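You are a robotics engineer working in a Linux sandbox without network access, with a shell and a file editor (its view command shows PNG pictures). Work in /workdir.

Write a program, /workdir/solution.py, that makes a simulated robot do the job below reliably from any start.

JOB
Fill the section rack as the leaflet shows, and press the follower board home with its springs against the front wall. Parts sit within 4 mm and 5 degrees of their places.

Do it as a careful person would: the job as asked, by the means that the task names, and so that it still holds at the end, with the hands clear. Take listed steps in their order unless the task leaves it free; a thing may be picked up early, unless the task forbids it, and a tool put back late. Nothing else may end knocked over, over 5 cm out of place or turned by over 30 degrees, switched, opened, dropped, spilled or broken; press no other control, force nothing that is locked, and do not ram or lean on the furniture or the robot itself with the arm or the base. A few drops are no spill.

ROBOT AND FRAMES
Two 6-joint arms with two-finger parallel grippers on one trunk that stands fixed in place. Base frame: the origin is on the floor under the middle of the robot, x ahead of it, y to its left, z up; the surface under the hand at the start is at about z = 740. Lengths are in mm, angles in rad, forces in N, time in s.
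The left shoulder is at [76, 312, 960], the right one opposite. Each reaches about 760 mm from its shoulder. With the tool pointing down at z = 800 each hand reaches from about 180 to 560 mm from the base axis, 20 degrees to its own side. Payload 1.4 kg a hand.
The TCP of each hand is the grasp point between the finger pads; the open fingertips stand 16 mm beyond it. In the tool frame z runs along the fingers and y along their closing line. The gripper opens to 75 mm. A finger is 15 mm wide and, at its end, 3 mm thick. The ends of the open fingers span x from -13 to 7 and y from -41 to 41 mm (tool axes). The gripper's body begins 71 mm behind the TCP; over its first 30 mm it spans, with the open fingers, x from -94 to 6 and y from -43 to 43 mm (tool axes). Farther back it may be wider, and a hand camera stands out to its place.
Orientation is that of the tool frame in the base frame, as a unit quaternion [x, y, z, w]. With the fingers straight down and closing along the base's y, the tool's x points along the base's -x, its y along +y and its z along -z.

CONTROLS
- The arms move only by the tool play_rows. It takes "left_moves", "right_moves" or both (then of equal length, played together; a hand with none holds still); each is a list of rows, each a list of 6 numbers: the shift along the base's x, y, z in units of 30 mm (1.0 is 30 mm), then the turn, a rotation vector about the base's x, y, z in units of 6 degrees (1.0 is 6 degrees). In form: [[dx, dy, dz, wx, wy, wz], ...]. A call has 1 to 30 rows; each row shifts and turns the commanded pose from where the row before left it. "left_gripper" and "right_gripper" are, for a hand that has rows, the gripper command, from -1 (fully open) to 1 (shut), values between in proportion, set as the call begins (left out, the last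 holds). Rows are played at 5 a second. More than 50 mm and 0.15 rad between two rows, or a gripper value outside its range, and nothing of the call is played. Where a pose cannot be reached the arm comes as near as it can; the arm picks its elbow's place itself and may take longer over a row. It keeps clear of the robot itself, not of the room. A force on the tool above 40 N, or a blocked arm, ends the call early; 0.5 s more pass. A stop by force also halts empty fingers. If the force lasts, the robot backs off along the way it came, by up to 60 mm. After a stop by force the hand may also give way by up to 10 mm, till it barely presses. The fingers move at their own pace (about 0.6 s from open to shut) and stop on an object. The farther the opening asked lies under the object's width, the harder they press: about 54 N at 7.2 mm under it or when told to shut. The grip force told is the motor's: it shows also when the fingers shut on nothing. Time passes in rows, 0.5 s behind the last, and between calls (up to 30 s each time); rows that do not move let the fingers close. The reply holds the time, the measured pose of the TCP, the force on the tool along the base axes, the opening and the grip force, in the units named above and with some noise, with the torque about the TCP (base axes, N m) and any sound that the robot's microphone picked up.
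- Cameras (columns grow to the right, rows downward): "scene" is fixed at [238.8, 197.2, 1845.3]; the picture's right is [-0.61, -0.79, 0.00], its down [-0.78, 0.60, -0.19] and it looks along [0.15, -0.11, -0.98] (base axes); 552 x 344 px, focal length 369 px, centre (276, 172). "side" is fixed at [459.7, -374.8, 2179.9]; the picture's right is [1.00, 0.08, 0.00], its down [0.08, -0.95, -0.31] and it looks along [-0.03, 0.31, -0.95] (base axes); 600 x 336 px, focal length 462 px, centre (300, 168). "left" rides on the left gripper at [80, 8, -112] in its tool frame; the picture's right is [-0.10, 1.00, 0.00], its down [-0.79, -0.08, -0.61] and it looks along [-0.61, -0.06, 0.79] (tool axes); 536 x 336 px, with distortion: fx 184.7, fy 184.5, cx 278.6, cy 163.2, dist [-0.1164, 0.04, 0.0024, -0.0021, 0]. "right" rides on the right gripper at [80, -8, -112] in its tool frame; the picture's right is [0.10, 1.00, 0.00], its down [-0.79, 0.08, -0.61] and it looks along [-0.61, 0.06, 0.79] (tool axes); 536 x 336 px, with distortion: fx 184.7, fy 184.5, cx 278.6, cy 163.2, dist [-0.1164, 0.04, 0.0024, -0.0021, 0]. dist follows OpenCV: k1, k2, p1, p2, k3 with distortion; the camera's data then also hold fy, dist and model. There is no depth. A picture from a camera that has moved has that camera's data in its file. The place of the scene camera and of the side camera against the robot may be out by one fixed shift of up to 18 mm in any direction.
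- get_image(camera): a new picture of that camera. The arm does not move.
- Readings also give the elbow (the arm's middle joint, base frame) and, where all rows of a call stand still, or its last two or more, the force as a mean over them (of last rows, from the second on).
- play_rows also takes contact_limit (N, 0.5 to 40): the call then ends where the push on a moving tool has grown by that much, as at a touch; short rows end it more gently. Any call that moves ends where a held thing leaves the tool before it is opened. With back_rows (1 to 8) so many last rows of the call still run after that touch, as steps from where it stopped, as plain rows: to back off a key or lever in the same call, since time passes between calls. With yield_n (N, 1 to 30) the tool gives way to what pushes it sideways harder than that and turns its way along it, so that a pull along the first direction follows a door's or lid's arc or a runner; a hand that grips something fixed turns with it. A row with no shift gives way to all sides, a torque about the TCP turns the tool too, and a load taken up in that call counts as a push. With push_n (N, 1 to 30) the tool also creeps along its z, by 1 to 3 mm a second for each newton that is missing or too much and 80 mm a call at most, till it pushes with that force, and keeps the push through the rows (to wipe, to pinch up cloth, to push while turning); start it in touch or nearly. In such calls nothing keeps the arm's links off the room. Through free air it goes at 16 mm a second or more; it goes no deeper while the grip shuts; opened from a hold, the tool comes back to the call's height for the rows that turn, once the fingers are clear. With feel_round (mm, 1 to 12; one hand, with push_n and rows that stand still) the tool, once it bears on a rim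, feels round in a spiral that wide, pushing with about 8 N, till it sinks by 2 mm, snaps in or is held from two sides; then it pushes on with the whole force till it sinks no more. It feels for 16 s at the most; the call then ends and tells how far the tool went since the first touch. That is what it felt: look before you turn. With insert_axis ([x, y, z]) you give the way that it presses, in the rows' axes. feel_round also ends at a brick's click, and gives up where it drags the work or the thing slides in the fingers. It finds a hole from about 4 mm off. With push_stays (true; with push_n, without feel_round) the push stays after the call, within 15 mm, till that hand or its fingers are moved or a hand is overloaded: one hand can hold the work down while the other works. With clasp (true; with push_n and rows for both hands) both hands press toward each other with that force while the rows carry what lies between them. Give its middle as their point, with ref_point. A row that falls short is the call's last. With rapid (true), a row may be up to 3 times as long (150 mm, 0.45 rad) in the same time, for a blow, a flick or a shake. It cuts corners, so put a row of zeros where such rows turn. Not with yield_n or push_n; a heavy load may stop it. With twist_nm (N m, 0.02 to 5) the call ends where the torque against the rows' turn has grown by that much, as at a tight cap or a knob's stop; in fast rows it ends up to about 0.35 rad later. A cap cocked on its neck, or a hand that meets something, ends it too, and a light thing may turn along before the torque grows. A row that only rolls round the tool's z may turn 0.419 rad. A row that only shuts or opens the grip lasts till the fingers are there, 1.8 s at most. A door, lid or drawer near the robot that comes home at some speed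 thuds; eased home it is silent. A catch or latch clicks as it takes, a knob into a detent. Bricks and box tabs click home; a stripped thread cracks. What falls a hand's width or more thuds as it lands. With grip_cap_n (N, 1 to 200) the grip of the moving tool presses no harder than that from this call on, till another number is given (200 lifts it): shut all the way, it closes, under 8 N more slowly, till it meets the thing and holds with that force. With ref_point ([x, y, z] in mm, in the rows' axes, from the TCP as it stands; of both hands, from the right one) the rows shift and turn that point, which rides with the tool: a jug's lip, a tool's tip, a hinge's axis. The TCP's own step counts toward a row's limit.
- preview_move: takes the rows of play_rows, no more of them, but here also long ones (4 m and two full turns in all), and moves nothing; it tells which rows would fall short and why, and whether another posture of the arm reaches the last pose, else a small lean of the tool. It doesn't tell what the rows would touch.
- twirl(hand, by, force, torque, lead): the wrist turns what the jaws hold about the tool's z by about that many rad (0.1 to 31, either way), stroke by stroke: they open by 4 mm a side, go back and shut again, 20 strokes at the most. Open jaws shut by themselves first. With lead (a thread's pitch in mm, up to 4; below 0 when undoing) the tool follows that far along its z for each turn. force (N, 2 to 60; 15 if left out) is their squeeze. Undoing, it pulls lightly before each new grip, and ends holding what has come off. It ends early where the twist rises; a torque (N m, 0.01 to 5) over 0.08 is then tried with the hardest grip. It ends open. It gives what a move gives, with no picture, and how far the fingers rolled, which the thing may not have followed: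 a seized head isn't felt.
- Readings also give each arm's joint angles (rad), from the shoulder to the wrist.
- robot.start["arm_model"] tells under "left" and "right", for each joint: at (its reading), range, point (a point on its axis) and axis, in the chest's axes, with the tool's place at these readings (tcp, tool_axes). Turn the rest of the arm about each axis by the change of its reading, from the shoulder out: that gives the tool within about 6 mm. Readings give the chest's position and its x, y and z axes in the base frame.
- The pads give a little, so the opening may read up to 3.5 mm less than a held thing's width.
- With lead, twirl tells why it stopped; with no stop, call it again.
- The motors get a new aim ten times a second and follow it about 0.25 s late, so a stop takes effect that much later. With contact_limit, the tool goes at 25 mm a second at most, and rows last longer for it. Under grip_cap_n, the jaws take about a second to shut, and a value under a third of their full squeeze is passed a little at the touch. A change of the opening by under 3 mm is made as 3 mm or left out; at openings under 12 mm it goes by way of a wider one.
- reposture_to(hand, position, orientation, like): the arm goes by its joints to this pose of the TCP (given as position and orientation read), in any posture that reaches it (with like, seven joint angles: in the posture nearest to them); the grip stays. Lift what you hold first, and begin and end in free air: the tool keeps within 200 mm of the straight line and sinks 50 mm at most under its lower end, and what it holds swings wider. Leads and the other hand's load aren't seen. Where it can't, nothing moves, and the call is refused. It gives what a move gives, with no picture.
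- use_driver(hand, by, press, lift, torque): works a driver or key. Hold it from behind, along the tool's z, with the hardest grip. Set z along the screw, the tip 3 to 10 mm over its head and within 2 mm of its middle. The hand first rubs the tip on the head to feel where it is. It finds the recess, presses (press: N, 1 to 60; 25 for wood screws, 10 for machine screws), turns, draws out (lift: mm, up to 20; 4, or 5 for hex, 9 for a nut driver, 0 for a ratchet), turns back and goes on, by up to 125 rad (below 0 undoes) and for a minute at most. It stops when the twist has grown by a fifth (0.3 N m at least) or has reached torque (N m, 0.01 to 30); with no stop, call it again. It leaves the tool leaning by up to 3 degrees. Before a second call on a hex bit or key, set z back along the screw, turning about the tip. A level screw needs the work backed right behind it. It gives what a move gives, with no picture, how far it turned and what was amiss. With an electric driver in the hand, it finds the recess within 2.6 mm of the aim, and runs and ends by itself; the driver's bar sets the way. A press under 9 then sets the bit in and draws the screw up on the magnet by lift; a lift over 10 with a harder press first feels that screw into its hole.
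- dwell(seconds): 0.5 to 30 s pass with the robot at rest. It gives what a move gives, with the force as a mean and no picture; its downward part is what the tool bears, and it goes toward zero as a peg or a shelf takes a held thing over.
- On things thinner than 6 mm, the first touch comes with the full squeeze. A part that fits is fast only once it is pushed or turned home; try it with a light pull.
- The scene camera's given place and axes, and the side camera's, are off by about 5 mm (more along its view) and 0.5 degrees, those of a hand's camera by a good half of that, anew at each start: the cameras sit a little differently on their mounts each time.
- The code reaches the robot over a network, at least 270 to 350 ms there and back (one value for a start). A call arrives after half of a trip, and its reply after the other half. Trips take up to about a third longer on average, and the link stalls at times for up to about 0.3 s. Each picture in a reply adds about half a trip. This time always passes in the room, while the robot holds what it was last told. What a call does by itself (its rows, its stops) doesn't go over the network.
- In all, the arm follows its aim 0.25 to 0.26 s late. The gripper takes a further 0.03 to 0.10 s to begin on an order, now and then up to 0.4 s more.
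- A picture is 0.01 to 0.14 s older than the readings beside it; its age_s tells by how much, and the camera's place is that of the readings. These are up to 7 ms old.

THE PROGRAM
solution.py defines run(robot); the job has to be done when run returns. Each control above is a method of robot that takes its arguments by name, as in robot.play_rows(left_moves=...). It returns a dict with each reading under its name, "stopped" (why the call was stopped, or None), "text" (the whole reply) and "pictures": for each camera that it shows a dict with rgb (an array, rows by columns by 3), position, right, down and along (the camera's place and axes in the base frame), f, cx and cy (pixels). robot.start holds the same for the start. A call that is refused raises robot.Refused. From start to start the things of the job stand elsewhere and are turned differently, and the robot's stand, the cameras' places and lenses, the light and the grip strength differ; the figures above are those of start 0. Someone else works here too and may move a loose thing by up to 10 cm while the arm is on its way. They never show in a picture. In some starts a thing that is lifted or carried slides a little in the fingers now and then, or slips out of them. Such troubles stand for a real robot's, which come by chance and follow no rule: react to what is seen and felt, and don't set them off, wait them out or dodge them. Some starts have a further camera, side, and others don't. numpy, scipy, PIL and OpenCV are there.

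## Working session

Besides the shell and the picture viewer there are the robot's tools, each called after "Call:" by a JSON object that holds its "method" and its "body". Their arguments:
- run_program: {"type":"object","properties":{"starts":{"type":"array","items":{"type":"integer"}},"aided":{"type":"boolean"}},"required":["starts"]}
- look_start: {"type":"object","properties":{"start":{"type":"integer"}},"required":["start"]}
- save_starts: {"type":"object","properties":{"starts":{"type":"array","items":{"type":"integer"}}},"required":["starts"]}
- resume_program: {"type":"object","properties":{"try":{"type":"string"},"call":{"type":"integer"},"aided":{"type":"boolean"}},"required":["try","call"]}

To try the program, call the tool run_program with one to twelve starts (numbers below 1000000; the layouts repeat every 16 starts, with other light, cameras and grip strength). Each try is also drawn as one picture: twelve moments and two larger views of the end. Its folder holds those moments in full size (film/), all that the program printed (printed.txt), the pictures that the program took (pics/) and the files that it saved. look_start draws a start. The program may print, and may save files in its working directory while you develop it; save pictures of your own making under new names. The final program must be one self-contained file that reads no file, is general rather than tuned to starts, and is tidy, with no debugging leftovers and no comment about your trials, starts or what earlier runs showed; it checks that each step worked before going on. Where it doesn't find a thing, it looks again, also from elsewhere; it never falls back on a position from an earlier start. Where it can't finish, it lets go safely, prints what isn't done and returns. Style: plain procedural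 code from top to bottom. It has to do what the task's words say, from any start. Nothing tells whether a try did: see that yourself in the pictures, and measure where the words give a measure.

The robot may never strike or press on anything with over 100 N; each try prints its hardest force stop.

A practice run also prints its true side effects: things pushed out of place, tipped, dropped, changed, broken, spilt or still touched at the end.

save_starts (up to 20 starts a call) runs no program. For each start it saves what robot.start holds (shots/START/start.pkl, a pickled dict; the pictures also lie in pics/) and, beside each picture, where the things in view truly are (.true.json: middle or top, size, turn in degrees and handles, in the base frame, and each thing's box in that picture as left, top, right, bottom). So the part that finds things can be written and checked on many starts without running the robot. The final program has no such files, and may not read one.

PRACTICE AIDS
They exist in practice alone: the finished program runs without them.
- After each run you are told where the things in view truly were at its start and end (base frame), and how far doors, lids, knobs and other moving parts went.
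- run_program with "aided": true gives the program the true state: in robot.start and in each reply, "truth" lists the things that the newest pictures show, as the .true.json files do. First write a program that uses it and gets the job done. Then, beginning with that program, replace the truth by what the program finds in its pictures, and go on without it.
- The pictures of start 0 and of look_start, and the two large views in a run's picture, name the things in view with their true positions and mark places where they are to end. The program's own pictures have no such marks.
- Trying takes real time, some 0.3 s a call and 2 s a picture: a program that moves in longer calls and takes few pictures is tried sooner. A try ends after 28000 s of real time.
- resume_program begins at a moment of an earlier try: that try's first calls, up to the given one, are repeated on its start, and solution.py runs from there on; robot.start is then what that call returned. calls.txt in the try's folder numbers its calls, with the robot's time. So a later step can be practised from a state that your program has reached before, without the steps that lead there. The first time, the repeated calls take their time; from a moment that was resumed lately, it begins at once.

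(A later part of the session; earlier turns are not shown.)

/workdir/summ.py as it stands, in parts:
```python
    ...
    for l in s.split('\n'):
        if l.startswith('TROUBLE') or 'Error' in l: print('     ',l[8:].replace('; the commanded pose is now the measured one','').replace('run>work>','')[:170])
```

Call:
{"method": "run_program", "body": {"starts": [136,137,138,139,140,141,142,143], "aided": true}}

```text
start 136: the program ran to its end; ended at 3515 s after 1302 calls; force stops 0; side effects: none; picture: runs/044_start136/film.png
truly, at the start (base frame, mm): section rack middle [406.0, -9.0, 798.0], turned 169.0 degrees; separator middle [425.0, 389.0, 792.0], turned 0.0 degrees; separator middle [425.0, 356.0, 792.0], turned 0.0 degrees; separator middle [425.0, 321.0, 792.0], turned 0.0 degrees; comb section middle [510.0, 227.0, 794.0], turned -92.0 degrees; comb section middle [545.0, -252.0, 794.0], turned -93.0 degrees; comb section middle [434.0, 207.0, 794.0], turned -91.0 degrees; comb section middle [470.0, -265.0, 794.0], turned -98.0 degrees; comb section middle [360.0, 224.0, 794.0], turned -83.0 degrees; comb section middle [347.0, -263.0, 794.0], turned -85.0 degrees; comb section middle [249.0, 242.0, 794.0], turned 25.0 degrees; comb section middle [223.0, -244.0, 794.0], turned -91.0 degrees; sprung follower board middle [425.0, -354.0, 802.0], turned -180.0 degrees
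truly, at the end (base frame, mm): section rack middle [390.0, -27.0, 798.0], turned 172.0 degrees; separator middle [397.0, 13.0, 800.0], turned -8.0 degrees; separator middle [382.0, -89.0, 800.0], turned -8.0 degrees; separator middle [390.0, -39.0, 800.0], turned -8.0 degrees; comb section middle [510.0, 227.0, 794.0], turned -92.0 degrees; comb section middle [545.0, -252.0, 794.0], turned -93.0 degrees; comb section middle [434.0, 207.0, 794.0], turned -91.0 degrees; comb section middle [338.0, -28.0, 869.0], turned -8.0 degrees; comb section middle [360.0, 224.0, 794.0], turned -83.0 degrees; comb section middle [279.0, -306.0, 794.0], turned 14.0 degrees; comb section middle [249.0, 242.0, 794.0], turned 25.0 degrees; comb section middle [210.0, -254.0, 794.0], turned -110.0 degrees; sprung follower board middle [425.0, -354.0, 802.0], turned -180.0 degrees
Taking a fresh look, since the right arm stopped short: test drop.
Taking a fresh look, since the right hand does not come to its goal.
Taking a fresh look, since the left hand does not come to its goal.
Taking a fresh look, since the right hand does not come to its goal.
Taking a fresh look, since the left hand does not come to its goal.
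Taking a fresh look, since the left hand does not come to its goal.
Taking a fresh look, since the right arm stopped short: test drop.
Taking a fresh look, since the left hand does not come to its goal.
Taking a fresh look, since the left hand does not come to its goal.
Taking a fresh look, since the left hand does not come to its goal.
Taking a fresh look, since the left hand does not come to its goal.
Taking a fresh look, since the left hand does not come to its goal.
Not done: still to go in: section, section, section, section, section, section, section, section, follower.

start 137: the program ran to its end; ended at 3614 s after 1360 calls; force stops 0; side effects: none; picture: runs/044_start137/film.png
truly, at the start (base frame, mm): section rack middle [506.0, 78.0, 798.0], turned -96.0 degrees; separator middle [475.0, 489.0, 792.0], turned 0.0 degrees; separator middle [475.0, 456.0, 792.0], turned 0.0 degrees; separator middle [475.0, 421.0, 792.0], turned 0.0 degrees; comb section middle [556.0, 321.0, 794.0], turned -88.0 degrees; comb section middle [561.0, -131.0, 794.0], turned -85.0 degrees; comb section middle [480.0, 304.0, 794.0], turned -93.0 degrees; comb section middle [480.0, -126.0, 794.0], turned -90.0 degrees; comb section middle [404.0, 326.0, 794.0], turned -93.0 degrees; comb section middle [398.0, -145.0, 794.0], turned -94.0 degrees; comb section middle [291.0, 330.0, 794.0], turned -118.0 degrees; comb section middle [283.0, -72.0, 794.0], turned -108.0 degrees; sprung follower board middle [475.0, -254.0, 802.0], turned -180.0 degrees
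truly, at the end (base frame, mm): section rack middle [369.0, 112.0, 798.0], turned -96.0 degrees; separator middle [329.0, 117.0, 800.0], turned -96.0 degrees; separator middle [381.0, 110.0, 800.0], turned -96.0 degrees; separator middle [431.0, 104.0, 800.0], turned -96.0 degrees; comb section middle [572.0, 93.0, 764.0], turned -97.0 degrees; comb section middle [561.0, -131.0, 794.0], turned -85.0 degrees; comb section middle [386.0, 77.0, 868.0], turned -57.0 degrees; comb section middle [498.0, -36.0, 803.0], turned -164.0 degrees; comb section middle [464.0, 157.0, 800.0], turned 84.0 degrees; comb section middle [398.0, -145.0, 794.0], turned -94.0 degrees; comb section middle [316.0, 305.0, 764.0], turned 172.0 degrees; comb section middle [236.0, -152.0, 764.0], turned -64.0 degrees; sprung follower board middle [475.0, -254.0, 802.0], turned -180.0 degrees
Taking a fresh look, since the left arm stopped short: test drop.
Taking a fresh look, since the left arm stopped short: test drop.
Taking a fresh look, since the left hand does not come to its goal.
Taking a fresh look, since the left arm stopped short: test drop.
Taking a fresh look, since the right hand does not come to its goal.
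Taking a fresh look, since the right hand does not come to its goal.
Taking a fresh look, since the right arm stopped short: test drop.
Taking a fresh look, since the left hand does not come to its goal.
Taking a fresh look, since the left hand does not come to its goal.
Taking a fresh look, since the left arm stopped short: test drop.
Taking a fresh look, since the right arm stopped short: test drop.
Not done: still to go in: section, section, section, section, section, section, section, follower.

start 138: the program ran to its end; ended at 3528 s after 1293 calls; force stops 0; side effects: none; picture: runs/044_start138/film.png
truly, at the start (base frame, mm): section rack middle [441.0, -26.0, 798.0], turned -86.0 degrees; separator middle [475.0, 389.0, 792.0], turned 0.0 degrees; separator middle [475.0, 356.0, 792.0], turned 0.0 degrees; separator middle [475.0, 321.0, 792.0], turned 0.0 degrees; comb section middle [564.0, 188.0, 794.0], turned -90.0 degrees; comb section middle [568.0, -246.0, 794.0], turned -94.0 degrees; comb section middle [475.0, 210.0, 794.0], turned -87.0 degrees; comb section middle [492.0, -231.0, 794.0], turned -86.0 degrees; comb section middle [394.0, 215.0, 794.0], turned 87.0 degrees; comb section middle [402.0, -256.0, 794.0], turned -100.0 degrees; comb section middle [311.0, 223.0, 794.0], turned -90.0 degrees; comb section middle [311.0, -272.0, 794.0], turned -94.0 degrees; sprung follower board middle [475.0, -354.0, 802.0], turned -180.0 degrees
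truly, at the end (base frame, mm): section rack middle [395.0, -15.0, 798.0], turned -87.0 degrees; separator middle [405.0, -15.0, 800.0], turned -87.0 degrees; separator middle [457.0, -13.0, 800.0], turned -87.0 degrees; separator middle [355.0, -18.0, 800.0], turned -87.0 degrees; comb section middle [567.0, 186.0, 794.0], turned -90.0 degrees; comb section middle [568.0, -246.0, 794.0], turned -94.0 degrees; comb section middle [455.0, -59.0, 873.0], turned -89.0 degrees; comb section middle [492.0, -231.0, 794.0], turned -86.0 degrees; comb section middle [390.0, 215.0, 764.0], turned 105.0 degrees; comb section middle [485.0, -66.0, 800.0], turned 94.0 degrees; comb section middle [241.0, 195.0, 761.0], turned -2.0 degrees; comb section middle [311.0, -272.0, 794.0], turned -94.0 degrees; sprung follower board middle [475.0, -354.0, 802.0], turned -180.0 degrees
Taking a fresh look, since the left arm stopped short: test drop.
Taking a fresh look, since the left arm stopped short: test drop.
Taking a fresh look, since the left arm stopped short: test drop.
Taking a fresh look, since the left hand does not come to its goal.
Taking a fresh look, since the left hand does not come to its goal.
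Taking a fresh look, since the left hand does not come to its goal.
Taking a fresh look, since the left hand does not come to its goal.
Taking a fresh look, since the left hand does not come to its goal.
Taking a fresh look, since the left hand does not come to its goal.
Taking a fresh look, since the left hand does not come to its goal.
Taking a fresh look, since the section is not where it should be.
Taking a fresh look, since the section is not where it should be.
Taking a fresh look, since the section is not where it should be.
Not done: still to go in: section, section, section, section, section, section, section, follower.

start 139: the program ran to its end; ended at 3647 s after 1321 calls; force stops 0; side effects: none; picture: runs/044_start139/film.png
truly, at the start (base frame, mm): section rack middle [453.0, 82.0, 798.0], turned -88.0 degrees; separator middle [425.0, 489.0, 792.0], turned 0.0 degrees; separator middle [425.0, 456.0, 792.0], turned 0.0 degrees; separator middle [425.0, 421.0, 792.0], turned 0.0 degrees; comb section middle [541.0, 314.0, 794.0], turned -123.0 degrees; comb section middle [595.0, -128.0, 794.0], turned -175.0 degrees; comb section middle [442.0, 322.0, 794.0], turned -86.0 degrees; comb section middle [444.0, -163.0, 794.0], turned -58.0 degrees; comb section middle [346.0, 289.0, 794.0], turned -86.0 degrees; comb section middle [348.0, -118.0, 794.0], turned -82.0 degrees; comb section middle [245.0, 196.0, 794.0], turned -74.0 degrees; comb section middle [215.0, -8.0, 794.0], turned -90.0 degrees; sprung follower board middle [425.0, -254.0, 802.0], turned -180.0 degrees; divider middle [305.0, -798.0, 800.0], turned 0.0 degrees
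truly, at the end (base frame, mm): section rack middle [410.0, 103.0, 798.0], turned -88.0 degrees; separator middle [421.0, 103.0, 800.0], turned -88.0 degrees; separator middle [370.0, 103.0, 800.0], turned -88.0 degrees; separator middle [473.0, 106.0, 800.0], turned -88.0 degrees; comb section middle [541.0, 314.0, 794.0], turned -123.0 degrees; comb section middle [595.0, -128.0, 794.0], turned -175.0 degrees; comb section middle [442.0, 322.0, 794.0], turned -86.0 degrees; comb section middle [444.0, -163.0, 794.0], turned -58.0 degrees; comb section middle [431.0, 133.0, 864.0], turned 7.0 degrees; comb section middle [348.0, -118.0, 794.0], turned -82.0 degrees; comb section middle [221.0, 274.0, 794.0], turned -75.0 degrees; comb section middle [215.0, -8.0, 794.0], turned -90.0 degrees; sprung follower board middle [425.0, -254.0, 802.0], turned -180.0 degrees
Taking a fresh look, since the rack is not where it should be.
Taking a fresh look, since the left arm stopped short: test drop.
Taking a fresh look, since the left hand does not come to its goal.
Taking a fresh look, since the left hand does not come to its goal.
Taking a fresh look, since the left hand does not come to its goal.
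Taking a fresh look, since the left hand does not come to its goal.
Taking a fresh look, since the left hand does not come to its goal.
Taking a fresh look, since the left hand does not come to its goal.
Taking a fresh look, since the left hand does not come to its goal.
Not done: still to go in: section, section, section, section, section, section, section, section, follower.

start 140: the program ran to its end; ended at 3437 s after 1281 calls; force stops 0; side effects: none; picture: runs/044_start140/film.png
truly, at the start (base frame, mm): section rack middle [495.0, -64.0, 798.0], turned -86.0 degrees; separator middle [525.0, 339.0, 792.0], turned 0.0 degrees; separator middle [525.0, 306.0, 792.0], turned 0.0 degrees; separator middle [525.0, 271.0, 792.0], turned 0.0 degrees; comb section middle [624.0, 190.0, 794.0], turned -103.0 degrees; comb section middle [639.0, -284.0, 794.0], turned -81.0 degrees; comb section middle [538.0, 138.0, 794.0], turned -78.0 degrees; comb section middle [549.0, -303.0, 794.0], turned -106.0 degrees; comb section middle [449.0, 151.0, 794.0], turned -99.0 degrees; comb section middle [446.0, -271.0, 794.0], turned -95.0 degrees; comb section middle [333.0, 171.0, 794.0], turned -74.0 degrees; comb section middle [313.0, -241.0, 794.0], turned -86.0 degrees; sprung follower board middle [525.0, -404.0, 802.0], turned -180.0 degrees
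truly, at the end (base frame, mm): section rack middle [404.0, -62.0, 798.0], turned -86.0 degrees; separator middle [466.0, -58.0, 800.0], turned -86.0 degrees; separator middle [414.0, -62.0, 800.0], turned -86.0 degrees; separator middle [363.0, -66.0, 800.0], turned -86.0 degrees; comb section middle [447.0, 216.0, 779.0], turned -84.0 degrees; comb section middle [639.0, -284.0, 794.0], turned -81.0 degrees; comb section middle [436.0, -5.0, 800.0], turned -86.0 degrees; comb section middle [445.0, -115.0, 800.0], turned -86.0 degrees; comb section middle [488.0, -3.0, 800.0], turned -86.0 degrees; comb section middle [496.0, -111.0, 800.0], turned -86.0 degrees; comb section middle [468.0, 364.0, 780.0], turned 105.0 degrees; comb section middle [405.0, -268.0, 764.0], turned -92.0 degrees; sprung follower board middle [525.0, -404.0, 802.0], turned -180.0 degrees
Taking a fresh look, since the right arm stopped short: test drop.
Taking a fresh look, since the right arm stopped short: test drop.
Taking a fresh look, since the left arm stopped short: test drop.
Taking a fresh look, since the left hand does not come to its goal.
Taking a fresh look, since the left arm stopped short: test drop.
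Taking a fresh look, since the left hand does not come to its goal.
Taking a fresh look, since the left arm stopped short: test drop.
Taking a fresh look, since no section can be brought to its place.
Taking a fresh look, since no section can be brought to its place.
Not done: still to go in: section, section, section, section, section, follower.

start 141: the program ran to its end; ended at 2812 s after 1101 calls; force stops 0; side effects: none; picture: runs/044_start141/film.png
truly, at the start (base frame, mm): section rack middle [431.0, 11.0, 798.0], turned -87.0 degrees; separator middle [425.0, 389.0, 792.0], turned 0.0 degrees; separator middle [425.0, 356.0, 792.0], turned 0.0 degrees; separator middle [425.0, 321.0, 792.0], turned 0.0 degrees; comb section middle [521.0, 237.0, 794.0], turned -88.0 degrees; comb section middle [506.0, -247.0, 794.0], turned -99.0 degrees; comb section middle [436.0, 223.0, 794.0], turned -97.0 degrees; comb section middle [420.0, -251.0, 794.0], turned -93.0 degrees; comb section middle [346.0, 226.0, 794.0], turned -88.0 degrees; comb section middle [334.0, -218.0, 794.0], turned -90.0 degrees; comb section middle [273.0, 235.0, 794.0], turned -91.0 degrees; comb section middle [245.0, -208.0, 794.0], turned -82.0 degrees; sprung follower board middle [425.0, -354.0, 802.0], turned -180.0 degrees
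truly, at the end (base frame, mm): section rack middle [360.0, 11.0, 798.0], turned -87.0 degrees; separator middle [371.0, 12.0, 800.0], turned -87.0 degrees; separator middle [320.0, 9.0, 800.0], turned -87.0 degrees; separator middle [422.0, 14.0, 800.0], turned -87.0 degrees; comb section middle [521.0, 237.0, 794.0], turned -88.0 degrees; comb section middle [510.0, -255.0, 794.0], turned -100.0 degrees; comb section middle [445.0, 70.0, 800.0], turned 93.0 degrees; comb section middle [485.0, -166.0, 794.0], turned 103.0 degrees; comb section middle [346.0, 226.0, 794.0], turned -88.0 degrees; comb section middle [334.0, -218.0, 794.0], turned -90.0 degrees; comb section middle [273.0, 235.0, 794.0], turned -91.0 degrees; comb section middle [245.0, -208.0, 794.0], turned -82.0 degrees; sprung follower board middle [425.0, -354.0, 802.0], turned -180.0 degrees
Taking a fresh look, since the right arm stopped short: test drop.
Taking a fresh look, since the right hand does not come to its goal.
Taking a fresh look, since the right hand does not come to its goal.
Taking a fresh look, since the right hand does not come to its goal.
Taking a fresh look, since the right hand does not come to its goal.
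Taking a fresh look, since the right hand does not come to its goal.
Taking a fresh look, since the right hand does not come to its goal.
Taking a fresh look, since the right hand does not come to its goal.
Taking a fresh look, since the right hand does not come to its goal.
Taking a fresh look, since the right hand does not come to its goal.
Taking a fresh look, since the right hand does not come to its goal.
Taking a fresh look, since the right hand does not come to its goal.
Taking a fresh look, since the right hand does not come to its goal.
Taking a fresh look, since the right hand does not come to its goal.
Not done: still to go in: section, section, section, section, section, section, section, follower.

start 142: the program ran to its end; ended at 3185 s after 1238 calls; force stops 0; side effects: none; picture: runs/044_start142/film.png
truly, at the start (base frame, mm): section rack middle [400.0, -49.0, 798.0], turned -92.0 degrees; separator middle [425.0, 339.0, 792.0], turned 0.0 degrees; separator middle [425.0, 306.0, 792.0], turned 0.0 degrees; separator middle [425.0, 271.0, 792.0], turned 0.0 degrees; comb section middle [505.0, 185.0, 794.0], turned -96.0 degrees; comb section middle [517.0, -300.0, 794.0], turned -90.0 degrees; comb section middle [429.0, 167.0, 794.0], turned -94.0 degrees; comb section middle [439.0, -274.0, 794.0], turned -79.0 degrees; comb section middle [350.0, 168.0, 794.0], turned -82.0 degrees; comb section middle [355.0, -303.0, 794.0], turned -86.0 degrees; comb section middle [233.0, 193.0, 794.0], turned -93.0 degrees; comb section middle [241.0, -267.0, 794.0], turned -98.0 degrees; sprung follower board middle [425.0, -404.0, 802.0], turned -180.0 degrees
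truly, at the end (base frame, mm): section rack middle [368.0, -33.0, 798.0], turned -92.0 degrees; separator middle [430.0, -37.0, 800.0], turned -92.0 degrees; separator middle [379.0, -35.0, 800.0], turned -92.0 degrees; separator middle [327.0, -32.0, 800.0], turned -92.0 degrees; comb section middle [505.0, 185.0, 794.0], turned -96.0 degrees; comb section middle [528.0, -302.0, 794.0], turned -99.0 degrees; comb section middle [429.0, 167.0, 794.0], turned -94.0 degrees; comb section middle [411.0, -267.0, 764.0], turned -91.0 degrees; comb section middle [459.0, 17.0, 800.0], turned -92.0 degrees; comb section middle [453.0, -92.0, 800.0], turned 88.0 degrees; comb section middle [233.0, 193.0, 794.0], turned -93.0 degrees; comb section middle [220.0, -177.0, 794.0], turned 131.0 degrees; sprung follower board middle [425.0, -404.0, 802.0], turned -180.0 degrees
Taking a fresh look, since the right arm stopped short: stopped in row 9 (right hand): the held thing left the tool; the commanded pose is now the measured one.
Taking a fresh look, since the right hand does not come to its goal.
Taking a fresh look, since the right arm stopped short: test drop.
Taking a fresh look, since the right hand does not come to its goal.
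Taking a fresh look, since the right arm stopped short: test drop.
Taking a fresh look, since the right hand does not come to its goal.
Taking a fresh look, since the right hand does not come to its goal.
Taking a fresh look, since the right hand does not come to its goal.
Taking a fresh look, since the right hand does not come to its goal.
Taking a fresh look, since the right hand does not come to its goal.
Taking a fresh look, since the right hand does not come to its goal.
Taking a fresh look, since the right hand does not come to its goal.
Taking a fresh look, since the right hand does not come to its goal.
Taking a fresh look, since the right hand does not come to its goal.
Not done: still to go in: section, section, section, section, section, section, follower.

start 143: the program ran to its end; ended at 3431 s after 1314 calls; force stops 0; side effects: sr sec7 on the floor; picture: runs/044_start143/film.png
truly, at the start (base frame, mm): section rack middle [485.0, 102.0, 798.0], turned -94.0 degrees; separator middle [525.0, 489.0, 792.0], turned 0.0 degrees; separator middle [525.0, 456.0, 792.0], turned 0.0 degrees; separator middle [525.0, 421.0, 792.0], turned 0.0 degrees; comb section middle [685.0, 230.0, 794.0], turned -89.0 degrees; comb section middle [676.0, -135.0, 794.0], turned -89.0 degrees; comb section middle [539.0, 304.0, 794.0], turned -94.0 degrees; comb section middle [584.0, -130.0, 794.0], turned -87.0 degrees; comb section middle [463.0, 326.0, 794.0], turned -86.0 degrees; comb section middle [456.0, -106.0, 794.0], turned -90.0 degrees; comb section middle [351.0, 328.0, 794.0], turned -90.0 degrees; comb section middle [360.0, -145.0, 794.0], turned -121.0 degrees; sprung follower board middle [525.0, -254.0, 802.0], turned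 -180.0 degrees; divider middle [405.0, -798.0, 800.0], turned 0.0 degrees
truly, at the end (base frame, mm): section rack middle [432.0, 103.0, 798.0], turned -94.0 degrees; separator middle [443.0, 102.0, 800.0], turned -94.0 degrees; separator middle [494.0, 98.0, 800.0], turned -94.0 degrees; separator middle [392.0, 105.0, 800.0], turned -94.0 degrees; comb section middle [685.0, 230.0, 794.0], turned -89.0 degrees; comb section middle [676.0, -135.0, 794.0], turned -89.0 degrees; comb section middle [477.0, 318.0, 764.0], turned -100.0 degrees; comb section middle [484.0, 45.0, 876.0], turned -94.0 degrees; comb section middle [517.0, 44.0, 800.0], turned -94.0 degrees; comb section middle [472.0, 155.0, 800.0], turned -94.0 degrees; comb section middle [524.0, 152.0, 800.0], turned 87.0 degrees; comb section middle [0.0, -334.0, 24.0], turned 164.0 degrees; sprung follower board middle [525.0, -254.0, 802.0], turned -180.0 degrees
Taking a fresh look, since the section does not go in.
Taking a fresh look, since the left arm stopped short: test drop.
Taking a fresh look, since the left hand does not come to its goal.
Taking a fresh look, since the left hand does not come to its goal.
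Taking a fresh look, since the left hand does not come to its goal.
Taking a fresh look, since the left arm stopped short: None.
Taking a fresh look, since the left hand does not come to its goal.
Taking a fresh look, since the left hand does not come to its goal.
Taking a fresh look, since the left hand does not come to its goal.
Taking a fresh look, since the left hand does not come to its goal.
Taking a fresh look, since the left arm stopped short: test drop.
Taking a fresh look, since the left arm stopped short: None.
Taking a fresh look, since the right arm stopped short: test drop.
Not done: still to go in: section, section, section, section, section, follower.
```

```bash
cd /workdir; for s in 136 141 142; do echo "=== $s"; grep -v "^STATE\|^   [lr] dq\|^PRINT" runs/044_start$s/out.txt | awk '/DROP|left the tool/{f=1} f' | head -34 | sed 's/run>work>//; s/ R [0-9]* .*//' | cut -c1-190; done
```

```text
=== 136
DROP at [323.6, -107.1, 1012.2]
TROUBLE the right arm stopped short: test drop in fill_rack>insert>travel>follow>play
stock 36 views rac(387,-28,172) sec(344,-264,95) sec(432,206,89) sec(358,224,97) sec(247,242,25) sec(542,-253,87) sec(220,-245,88) sec(508,227,88) fol(422,-361,-180) lyi(654,136,61)
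   odd: [([344.0, -69.0, 868.0], 90, [844.0, 892.0])] found 13
   30 seat_part 81/54 c [ -0.2 -39.9  61.6] z 17.0..18.1 rot [-0.1 -0.3 -0. ] T [ -1.5 -39.6  60. ] tilt 0 foot 16
-- section 4 at [ 344. -264.] right cost 0.0 G [  0.7  -0.  114.5] [ -0.   5. 180.] -> [54. 88.] 0 t 813.5
   31 grab      87 c [ 10.  239.6  53.5] z -0.6..-0.5 rot [ -0.1   0.1 -77.3] T [  9.7 239.7  54. ] tilt 0 foot 0
      grip 37.0
   32 lift      92 c [  8.5 239.3  81.9] z 26.9..28.8 rot [ -0.6   1.2 -76.9] T [  9.7 239.7  83. ] tilt 1 foot 29
   33 insert    77/71 c [ 48.   95.7 197.9] z 136.4..152.4 rot [1.2 8.  0.8] T [ 48.2  95.6 199. ] tilt 8 foot 138
TROUBLE the right hand does not come to its goal in fill_rack>insert>enter_section>enter_rim>line_up>settle
stock 9 views rac(387,-28,172) sec(10,0,0) sec(432,206,89) sec(358,224,97) sec(247,242,25) sec(542,-253,87) sec(220,-245,88) sec(508,227,88) fol(422,-361,-180) lyi(654,135,61)
   odd: [([335.0, -72.0, 868.0], 90, [844.0, 892.0]), ([349.0, -381.0, 955.0], 22, [884.0, 1025.0])] found 13
   34 set_down  81 c [ 17.8 250.7 174.8] z 110.2..133.6 rot [ 10.    7.4 -76.2] T [ 18.4 250.  176. ] tilt 12 foot 111
   35 set_down  80 c [  8.8 239.6  60.8] z 6.2..7.4 rot [  0.3   0.6 -76.6] T [ 10.7 239.8  62. ] tilt 0 foot 8
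      let go c [ 13.3 239.3  52.5] z -2.3..-0.6 rot [  1.5  -0.9 -76.5] open 55
   36 set_down  82 c [ 15.8 239.8  53.5] z -0.5..-0.4 rot [ -0.1   0.1 -76.6] T [ 16.8 239.7  54. ] tilt 0 foot 0
-- rack 0 at [388. -28.] left cost 5.5 G [115.  -0. 114.] [ -90.    0. -180.] -> [388. -48.] 172 t 977.9
   37 grab      76 [387.8 -27.8 740.2] [171.8  -0.1   0. ] T [ 0.  0. 58.] tilt 0 foot 0
TROUBLE the left hand does not come to its goal in bring_rack_near>drag>grab>settle
      grip 29.1
stock 36 views rac(387,-28,172) sec(338,-263,96) sec(358,224,97) sec(432,206,89) sec(247,242,25) sec(542,-253,87) sec(220,-245,89) sec(507,227,88) fol(422,-361,180) lyi(656,135,59)
   odd: [([339.0, -28.0, 869.0], 116, [824.0, 914.0])] found 13
   38 seat_part 80/60 c [ -0.3 -40.   61.2] z 16.7..17.8 rot [-0.1 -0.3 -0. ] T [ -1.4 -40.6  60. ] tilt 0 foot 16
-- section 4 at [ 338. -263.] right cost 0.0 G [  0.7  -0.  114.5] [ -0.   5. 180.] -> [54. 88.] 0 t 1297.1
   39 grab      84 c [ 15.3 240.1  53.5] z -0.5..-0.4 rot [ -0.1   0.1 -76.5] T [ 16.8 239.7  54. ] tilt 0 foot 0
      grip 37.0
   40 lift      91 c [ 16.8 240.2  80.6] z 25.9..27.4 rot [ -0.1   0.8 -76.2] T [ 18.8 239.9  82. ] tilt 1 foot 28
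   41 insert    75/65 c [ 61.8  85.9 190. ] z 132.2..140.0 rot [-0.5  3.9  1.1] T [ 62.6  86.5 191. ] tilt 4 foot 134
   42 line_up   77/62 c [ 52.2  89.2 180.6] z 121.5..132.2 rot [0.1 5.7 0.3] T [ 53.1  89.3 182. ] tilt 5 foot 123
TROUBLE the right hand does not come to its goal in fill_rack>insert>enter_section>enter_rim>line_up>settle
stock 9 views rac(387,-27,172) sec(9,-1,0) sec(358,224,97) sec(432,206,89) sec(247,242,25) sec(542,-253,87) sec(220,-245,89) sec(508,227,88) fol(423,-361,-180) lyi(656,135,59)
   odd: [([337.0, -35.0, 868.0], 90, [844.0, 892.0]), ([344.0, -382.0, 951.0], 11, [888.0, 1015.0])] found 13
   43 set_down  90 c [ 14.5 237.9 183.2] z 128.8..129.7 rot [  0.5   0.2 -76.6] T [ 15.  238.4 184. ] tilt 0 foot 130
=== 141
DROP at [401.7, -248.0, 1017.1]
TROUBLE the right arm stopped short: test drop in fill_rack>insert>travel>follow>play
stock 18 views rac(359,14,-87) sec(344,229,93) sec(336,-215,91) sec(271,238,89) sec(519,242,93) sec(511,-251,81) sec(246,-207,98) fol(428,-357,-180) tip(486,-162,15)
   odd: [([485.0, -166.0, 794.0], 90, [740.0, 848.0])] found 13
   33 seat_part 87/89 c [-54.2  88.4  58.9] z 4.3..5.5 rot [ 0.2 -0.5 -1.5] T [-54.5  88.   60. ] tilt 0 foot 6
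-- section 6 at [ 336. -215.] right cost 0.8 G [  2.7   0.  114. ] [180. -20. 180.] -> [54. 88.] 0 t 679.4
   34 grab      90 c [227.4 -38.2  53.9] z -0.2..-0.1 rot [ 0.1 -0.1 -3.2] T [227.3 -37.9  54. ] tilt 0 foot 0
TROUBLE the right hand does not come to its goal in fill_rack>fetch>pick_up>grab>settle
      grip 56.9
stock 18 views rac(359,14,-86) sec(336,-215,91) sec(344,229,93) sec(511,-251,81) sec(271,238,89) sec(246,-206,98) sec(519,242,92) fol(428,-357,-179) tip(486,-162,15)
   odd: [([485.0, -166.0, 794.0], 90, [740.0, 848.0])] found 13
   35 seat_part 88/89 c [-54.1  88.4  58.9] z 4.2..5.6 rot [ 0.3 -0.6 -1.6] T [-54.5  88.   60. ] tilt 0 foot 6
-- section 5 at [ 336. -215.] right cost 0.8 G [  2.7   0.  114. ] [180. -20. 180.] -> [54. 88.] 0 t 847.7
   36 grab      89 c [227.2 -38.3  53.8] z -0.3..-0.1 rot [ 0.1 -0.1 -3.2] T [227.3 -37.9  54. ] tilt 0 foot 0
TROUBLE the right hand does not come to its goal in fill_rack>fetch>pick_up>grab>settle
      grip 56.9
stock 18 views rac(359,14,-86) sec(344,229,93) sec(336,-216,91) sec(271,238,89) sec(512,-251,80) sec(519,242,93) sec(246,-207,98) fol(428,-357,-179) tip(487,-162,15)
   odd: [([485.0, -166.0, 794.0], 90, [740.0, 848.0])] found 13
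   37 seat_part 88/89 c [-53.8  88.3  58.9] z 4.1..5.7 rot [ 0.3 -0.7 -1.6] T [-54.5  88.   60. ] tilt 0 foot 6
-- section 6 at [ 336. -216.] right cost 0.8 G [ 10.2   0.  114. ] [180. -20. 180.] -> [54. 88.] 0 t 1014.1
   38 grab      88 c [227.4 -38.3  53.8] z -0.3..-0.1 rot [ 0.1 -0.1 -3.3] T [227.3 -37.9  54. ] tilt 0 foot 0
TROUBLE the right hand does not come to its goal in fill_rack>fetch>pick_up>grab>settle
      grip 56.9
stock 18 views rac(359,14,-86) sec(336,-215,91) sec(344,229,93) sec(271,238,89) sec(512,-251,81) sec(246,-207,98) sec(519,242,93) fol(428,-357,-179) tip(487,-162,15)
   odd: [([485.0, -166.0, 794.0], 90, [740.0, 848.0])] found 13
   39 seat_part 88/88 c [-53.9  88.2  58.9] z 4.1..5.7 rot [ 0.3 -0.8 -1.9] T [-54.5  88.   60. ] tilt 0 foot 6
-- section 5 at [ 336. -215.] right cost 0.8 G [ 10.2   0.  114. ] [180. -20. 180.] -> [54. 88.] 0 t 1181.1
   40 grab      87 c [227.3 -38.4  53.7] z -0.5..-0.2 rot [ 0.1 -0.1 -3.3] T [227.3 -37.9  54. ] tilt 0 foot 0
TROUBLE the right hand does not come to its goal in fill_rack>fetch>pick_up>grab>settle
      grip 56.9
stock 18 views rac(359,14,-86) sec(336,-216,91) sec(344,229,93) sec(511,-251,81) sec(271,238,89) sec(246,-207,98) sec(519,242,93) fol(428,-357,-179) tip(487,-162,15)
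   odd: [([485.0, -166.0, 794.0], 90, [740.0, 848.0])] found 13
   41 seat_part 87/88 c [-53.8  88.3  58.9] z 4.0..5.8 rot [ 0.3 -0.8 -1.9] T [-54.5  88.   60. ] tilt 0 foot 6
-- section 5 at [ 336. -216.] right cost 0.8 G [ 10.2   0.  114. ] [180. -20. 180.] -> [54. 88.] 0 t 1348.0
=== 142
  !! play_rows stopped in row 9 (right hand): the held thing left the tool; the commanded pose is now the measured one ["right joints allow a turn about the tool's z of: [0.524, -3.665]", 's
TROUBLE the right arm stopped short: stopped in row 9 (right hand): the held thing left the tool; the commanded pose is now the measured one in fill_rack>insert>travel>follow>play
stock 18 views rac(364,-37,-93) sec(454,-264,77) sec(350,-307,95) sec(347,165,98) sec(426,164,87) sec(513,-309,95) sec(236,-270,82) sec(230,190,86) sec(501,181,85) fol(420,-414,180)
   odd: [] found 13
   26 seat_part 84/74 c [  0.3 -40.7  61.6] z 17.4..17.8 rot [ 0.   0.1 -0.1] T [  0.4 -41.   60. ] tilt 0 foot 16
-- section 5 at [ 350. -307.] right cost 0.7 G [  1.6  -0.5 112.6] [   1.3   14.9 -174.8] -> [54. 88.] 0 t 594.8
   27 grab      77 c [270.7  -1.2  53.9] z -0.1..-0.0 rot [ 0.1 -0.   7. ] T [270.3  -3.6  54. ] tilt 0 foot 0
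      grip 36.9
   28 lift      87 c [270.7  -1.2  79.3] z 24.4..26.2 rot [ 0.3 -0.8  6.9] T [270.3  -3.6  80. ] tilt 0 foot 25
   29 insert    83/70 c [ 58.6  88.4 193.3] z 136.7..142.0 rot [ 0.   2.8 -0.1] T [ 59.9  89.1 193. ] tilt 3 foot 136
   30 line_up   83/70 c [ 54.7  86.7 178.5] z 120.5..128.8 rot [0.2 4.3 0.4] T [ 56.  88. 178.] tilt 5 foot 120
      lined     c [ 54.7  86.7 178.5] z 120.5..128.8 rot [0.2 4.3 0.4] q3 65
   31 enter_rim 83/71 c [ 55.8  86.8 159.7] z 105.6..105.8 rot [-0.2  0.  -0. ] T [ 56.  87. 159.] tilt 1 foot 104
   32 enter_sec 80/64 c [ 54.9  85.6 139.8] z 85.6..85.9 rot [-0.   0.2  0.2] T [ 56.  86. 139.] tilt 1 foot 85
      let go c [55.1 87.9 75.5] z 21.2..21.7 rot [ 0.1  0.3 -0. ] open 49
   33 seat_part 83/81 c [49.6 88.2 58.5] z 4.0..4.9 rot [ 0.1 -0.4  0.2] T [52.  87.9 60. ] tilt 0 foot 6
-- section 5 at [450. -91.] right cost 10.0 G [  0.7  -0.  114.5] [ -0.   5. 180.] -> [0. 0.] 0 t 679.9
   34 grab      83 c [49.6 88.1 58.3] z 4.0..4.7 rot [-0.  -0.4 -0.1] T [52.  87.9 60. ] tilt 0 foot 6
      grip 36.9
   35 lift      78 c [50.2 87.  83.3] z 27.9..30.7 rot [ 1.5  0.8 -0.2] T [52.  87.9 84. ] tilt 1 foot 30
      let go c [53.8 87.1 70.1] z 15.7..16.6 rot [-0.2  0.4  0.1] open 43
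   36 seat_part 85/86 c [53.7 87.5 58.4] z 3.9..4.9 rot [ 0.3 -0.4 -0.1] T [56. 88. 60.] tilt 0 foot 6
-- section 6 at [347. 165.] left cost 1.7 G [ 10.2   0.5 112.2] [ -2.3  24.9 174.5] -> [-54.  88.] 180 t 743.4
   37 grab      80 c [-200.6  -25.5   53.8] z -0.3..-0.2 rot [ 0.1 -0.  10.5] T [-200.3  -24.    54. ] tilt 0 foot 0
      grip 36.9
   38 lift      83 c [-199.8  -23.1   84. ] z 27.9..32.2 rot [ 1.1 -1.7  9.9] T [-200.4  -22.    85. ] tilt 1 foot 30
   39 insert    82/74 c [-56.4  84.  190.5] z 133.0..140.2 rot [-0.3 -3.7  0.2] T [-56.   85.1 191. ] tilt 3 foot 135
   40 line_up   83/72 c [-57.1  87.4 179.5] z 121.0..130.4 rot [ 0.6 -4.8  0.2] T [-57.1  89.1 180. ] tilt 4 foot 122
      lined     c [-55.5  87.4 179. ] z 120.8..129.5 rot [ 0.3 -4.5  0.3] q3 63
   41 enter_rim 84/68 c [-54.5  86.6 155.4] z 101.0..101.8 rot [ 0.1  0.4 -0. ] T [-53.1  88.2 157. ] tilt 1 foot 102
   42 enter_sec 82/68 c [-52.9  91.6 166.7] z 110.5..115.0 rot [ 2.8 -1.2  0.1] T [-53.3  92.2 169. ] tilt 3 foot 114
   43 line_up   85/75 c [-55.   86.3 179.1] z 121.3..129.1 rot [ 0.7 -3.8  0.3] T [-55.   86.1 180. ] tilt 3 foot 123
      lined     c [-55.   86.3 179.1] z 121.3..129.1 rot [ 0.7 -3.8  0.3] q3 65
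   44 enter_rim 85/67 c [-54.1  85.6 156.9] z 102.9..102.9 rot [ 0.   0.  -0.2] T [-53.   85.2 159. ] tilt 1 foot 104
```

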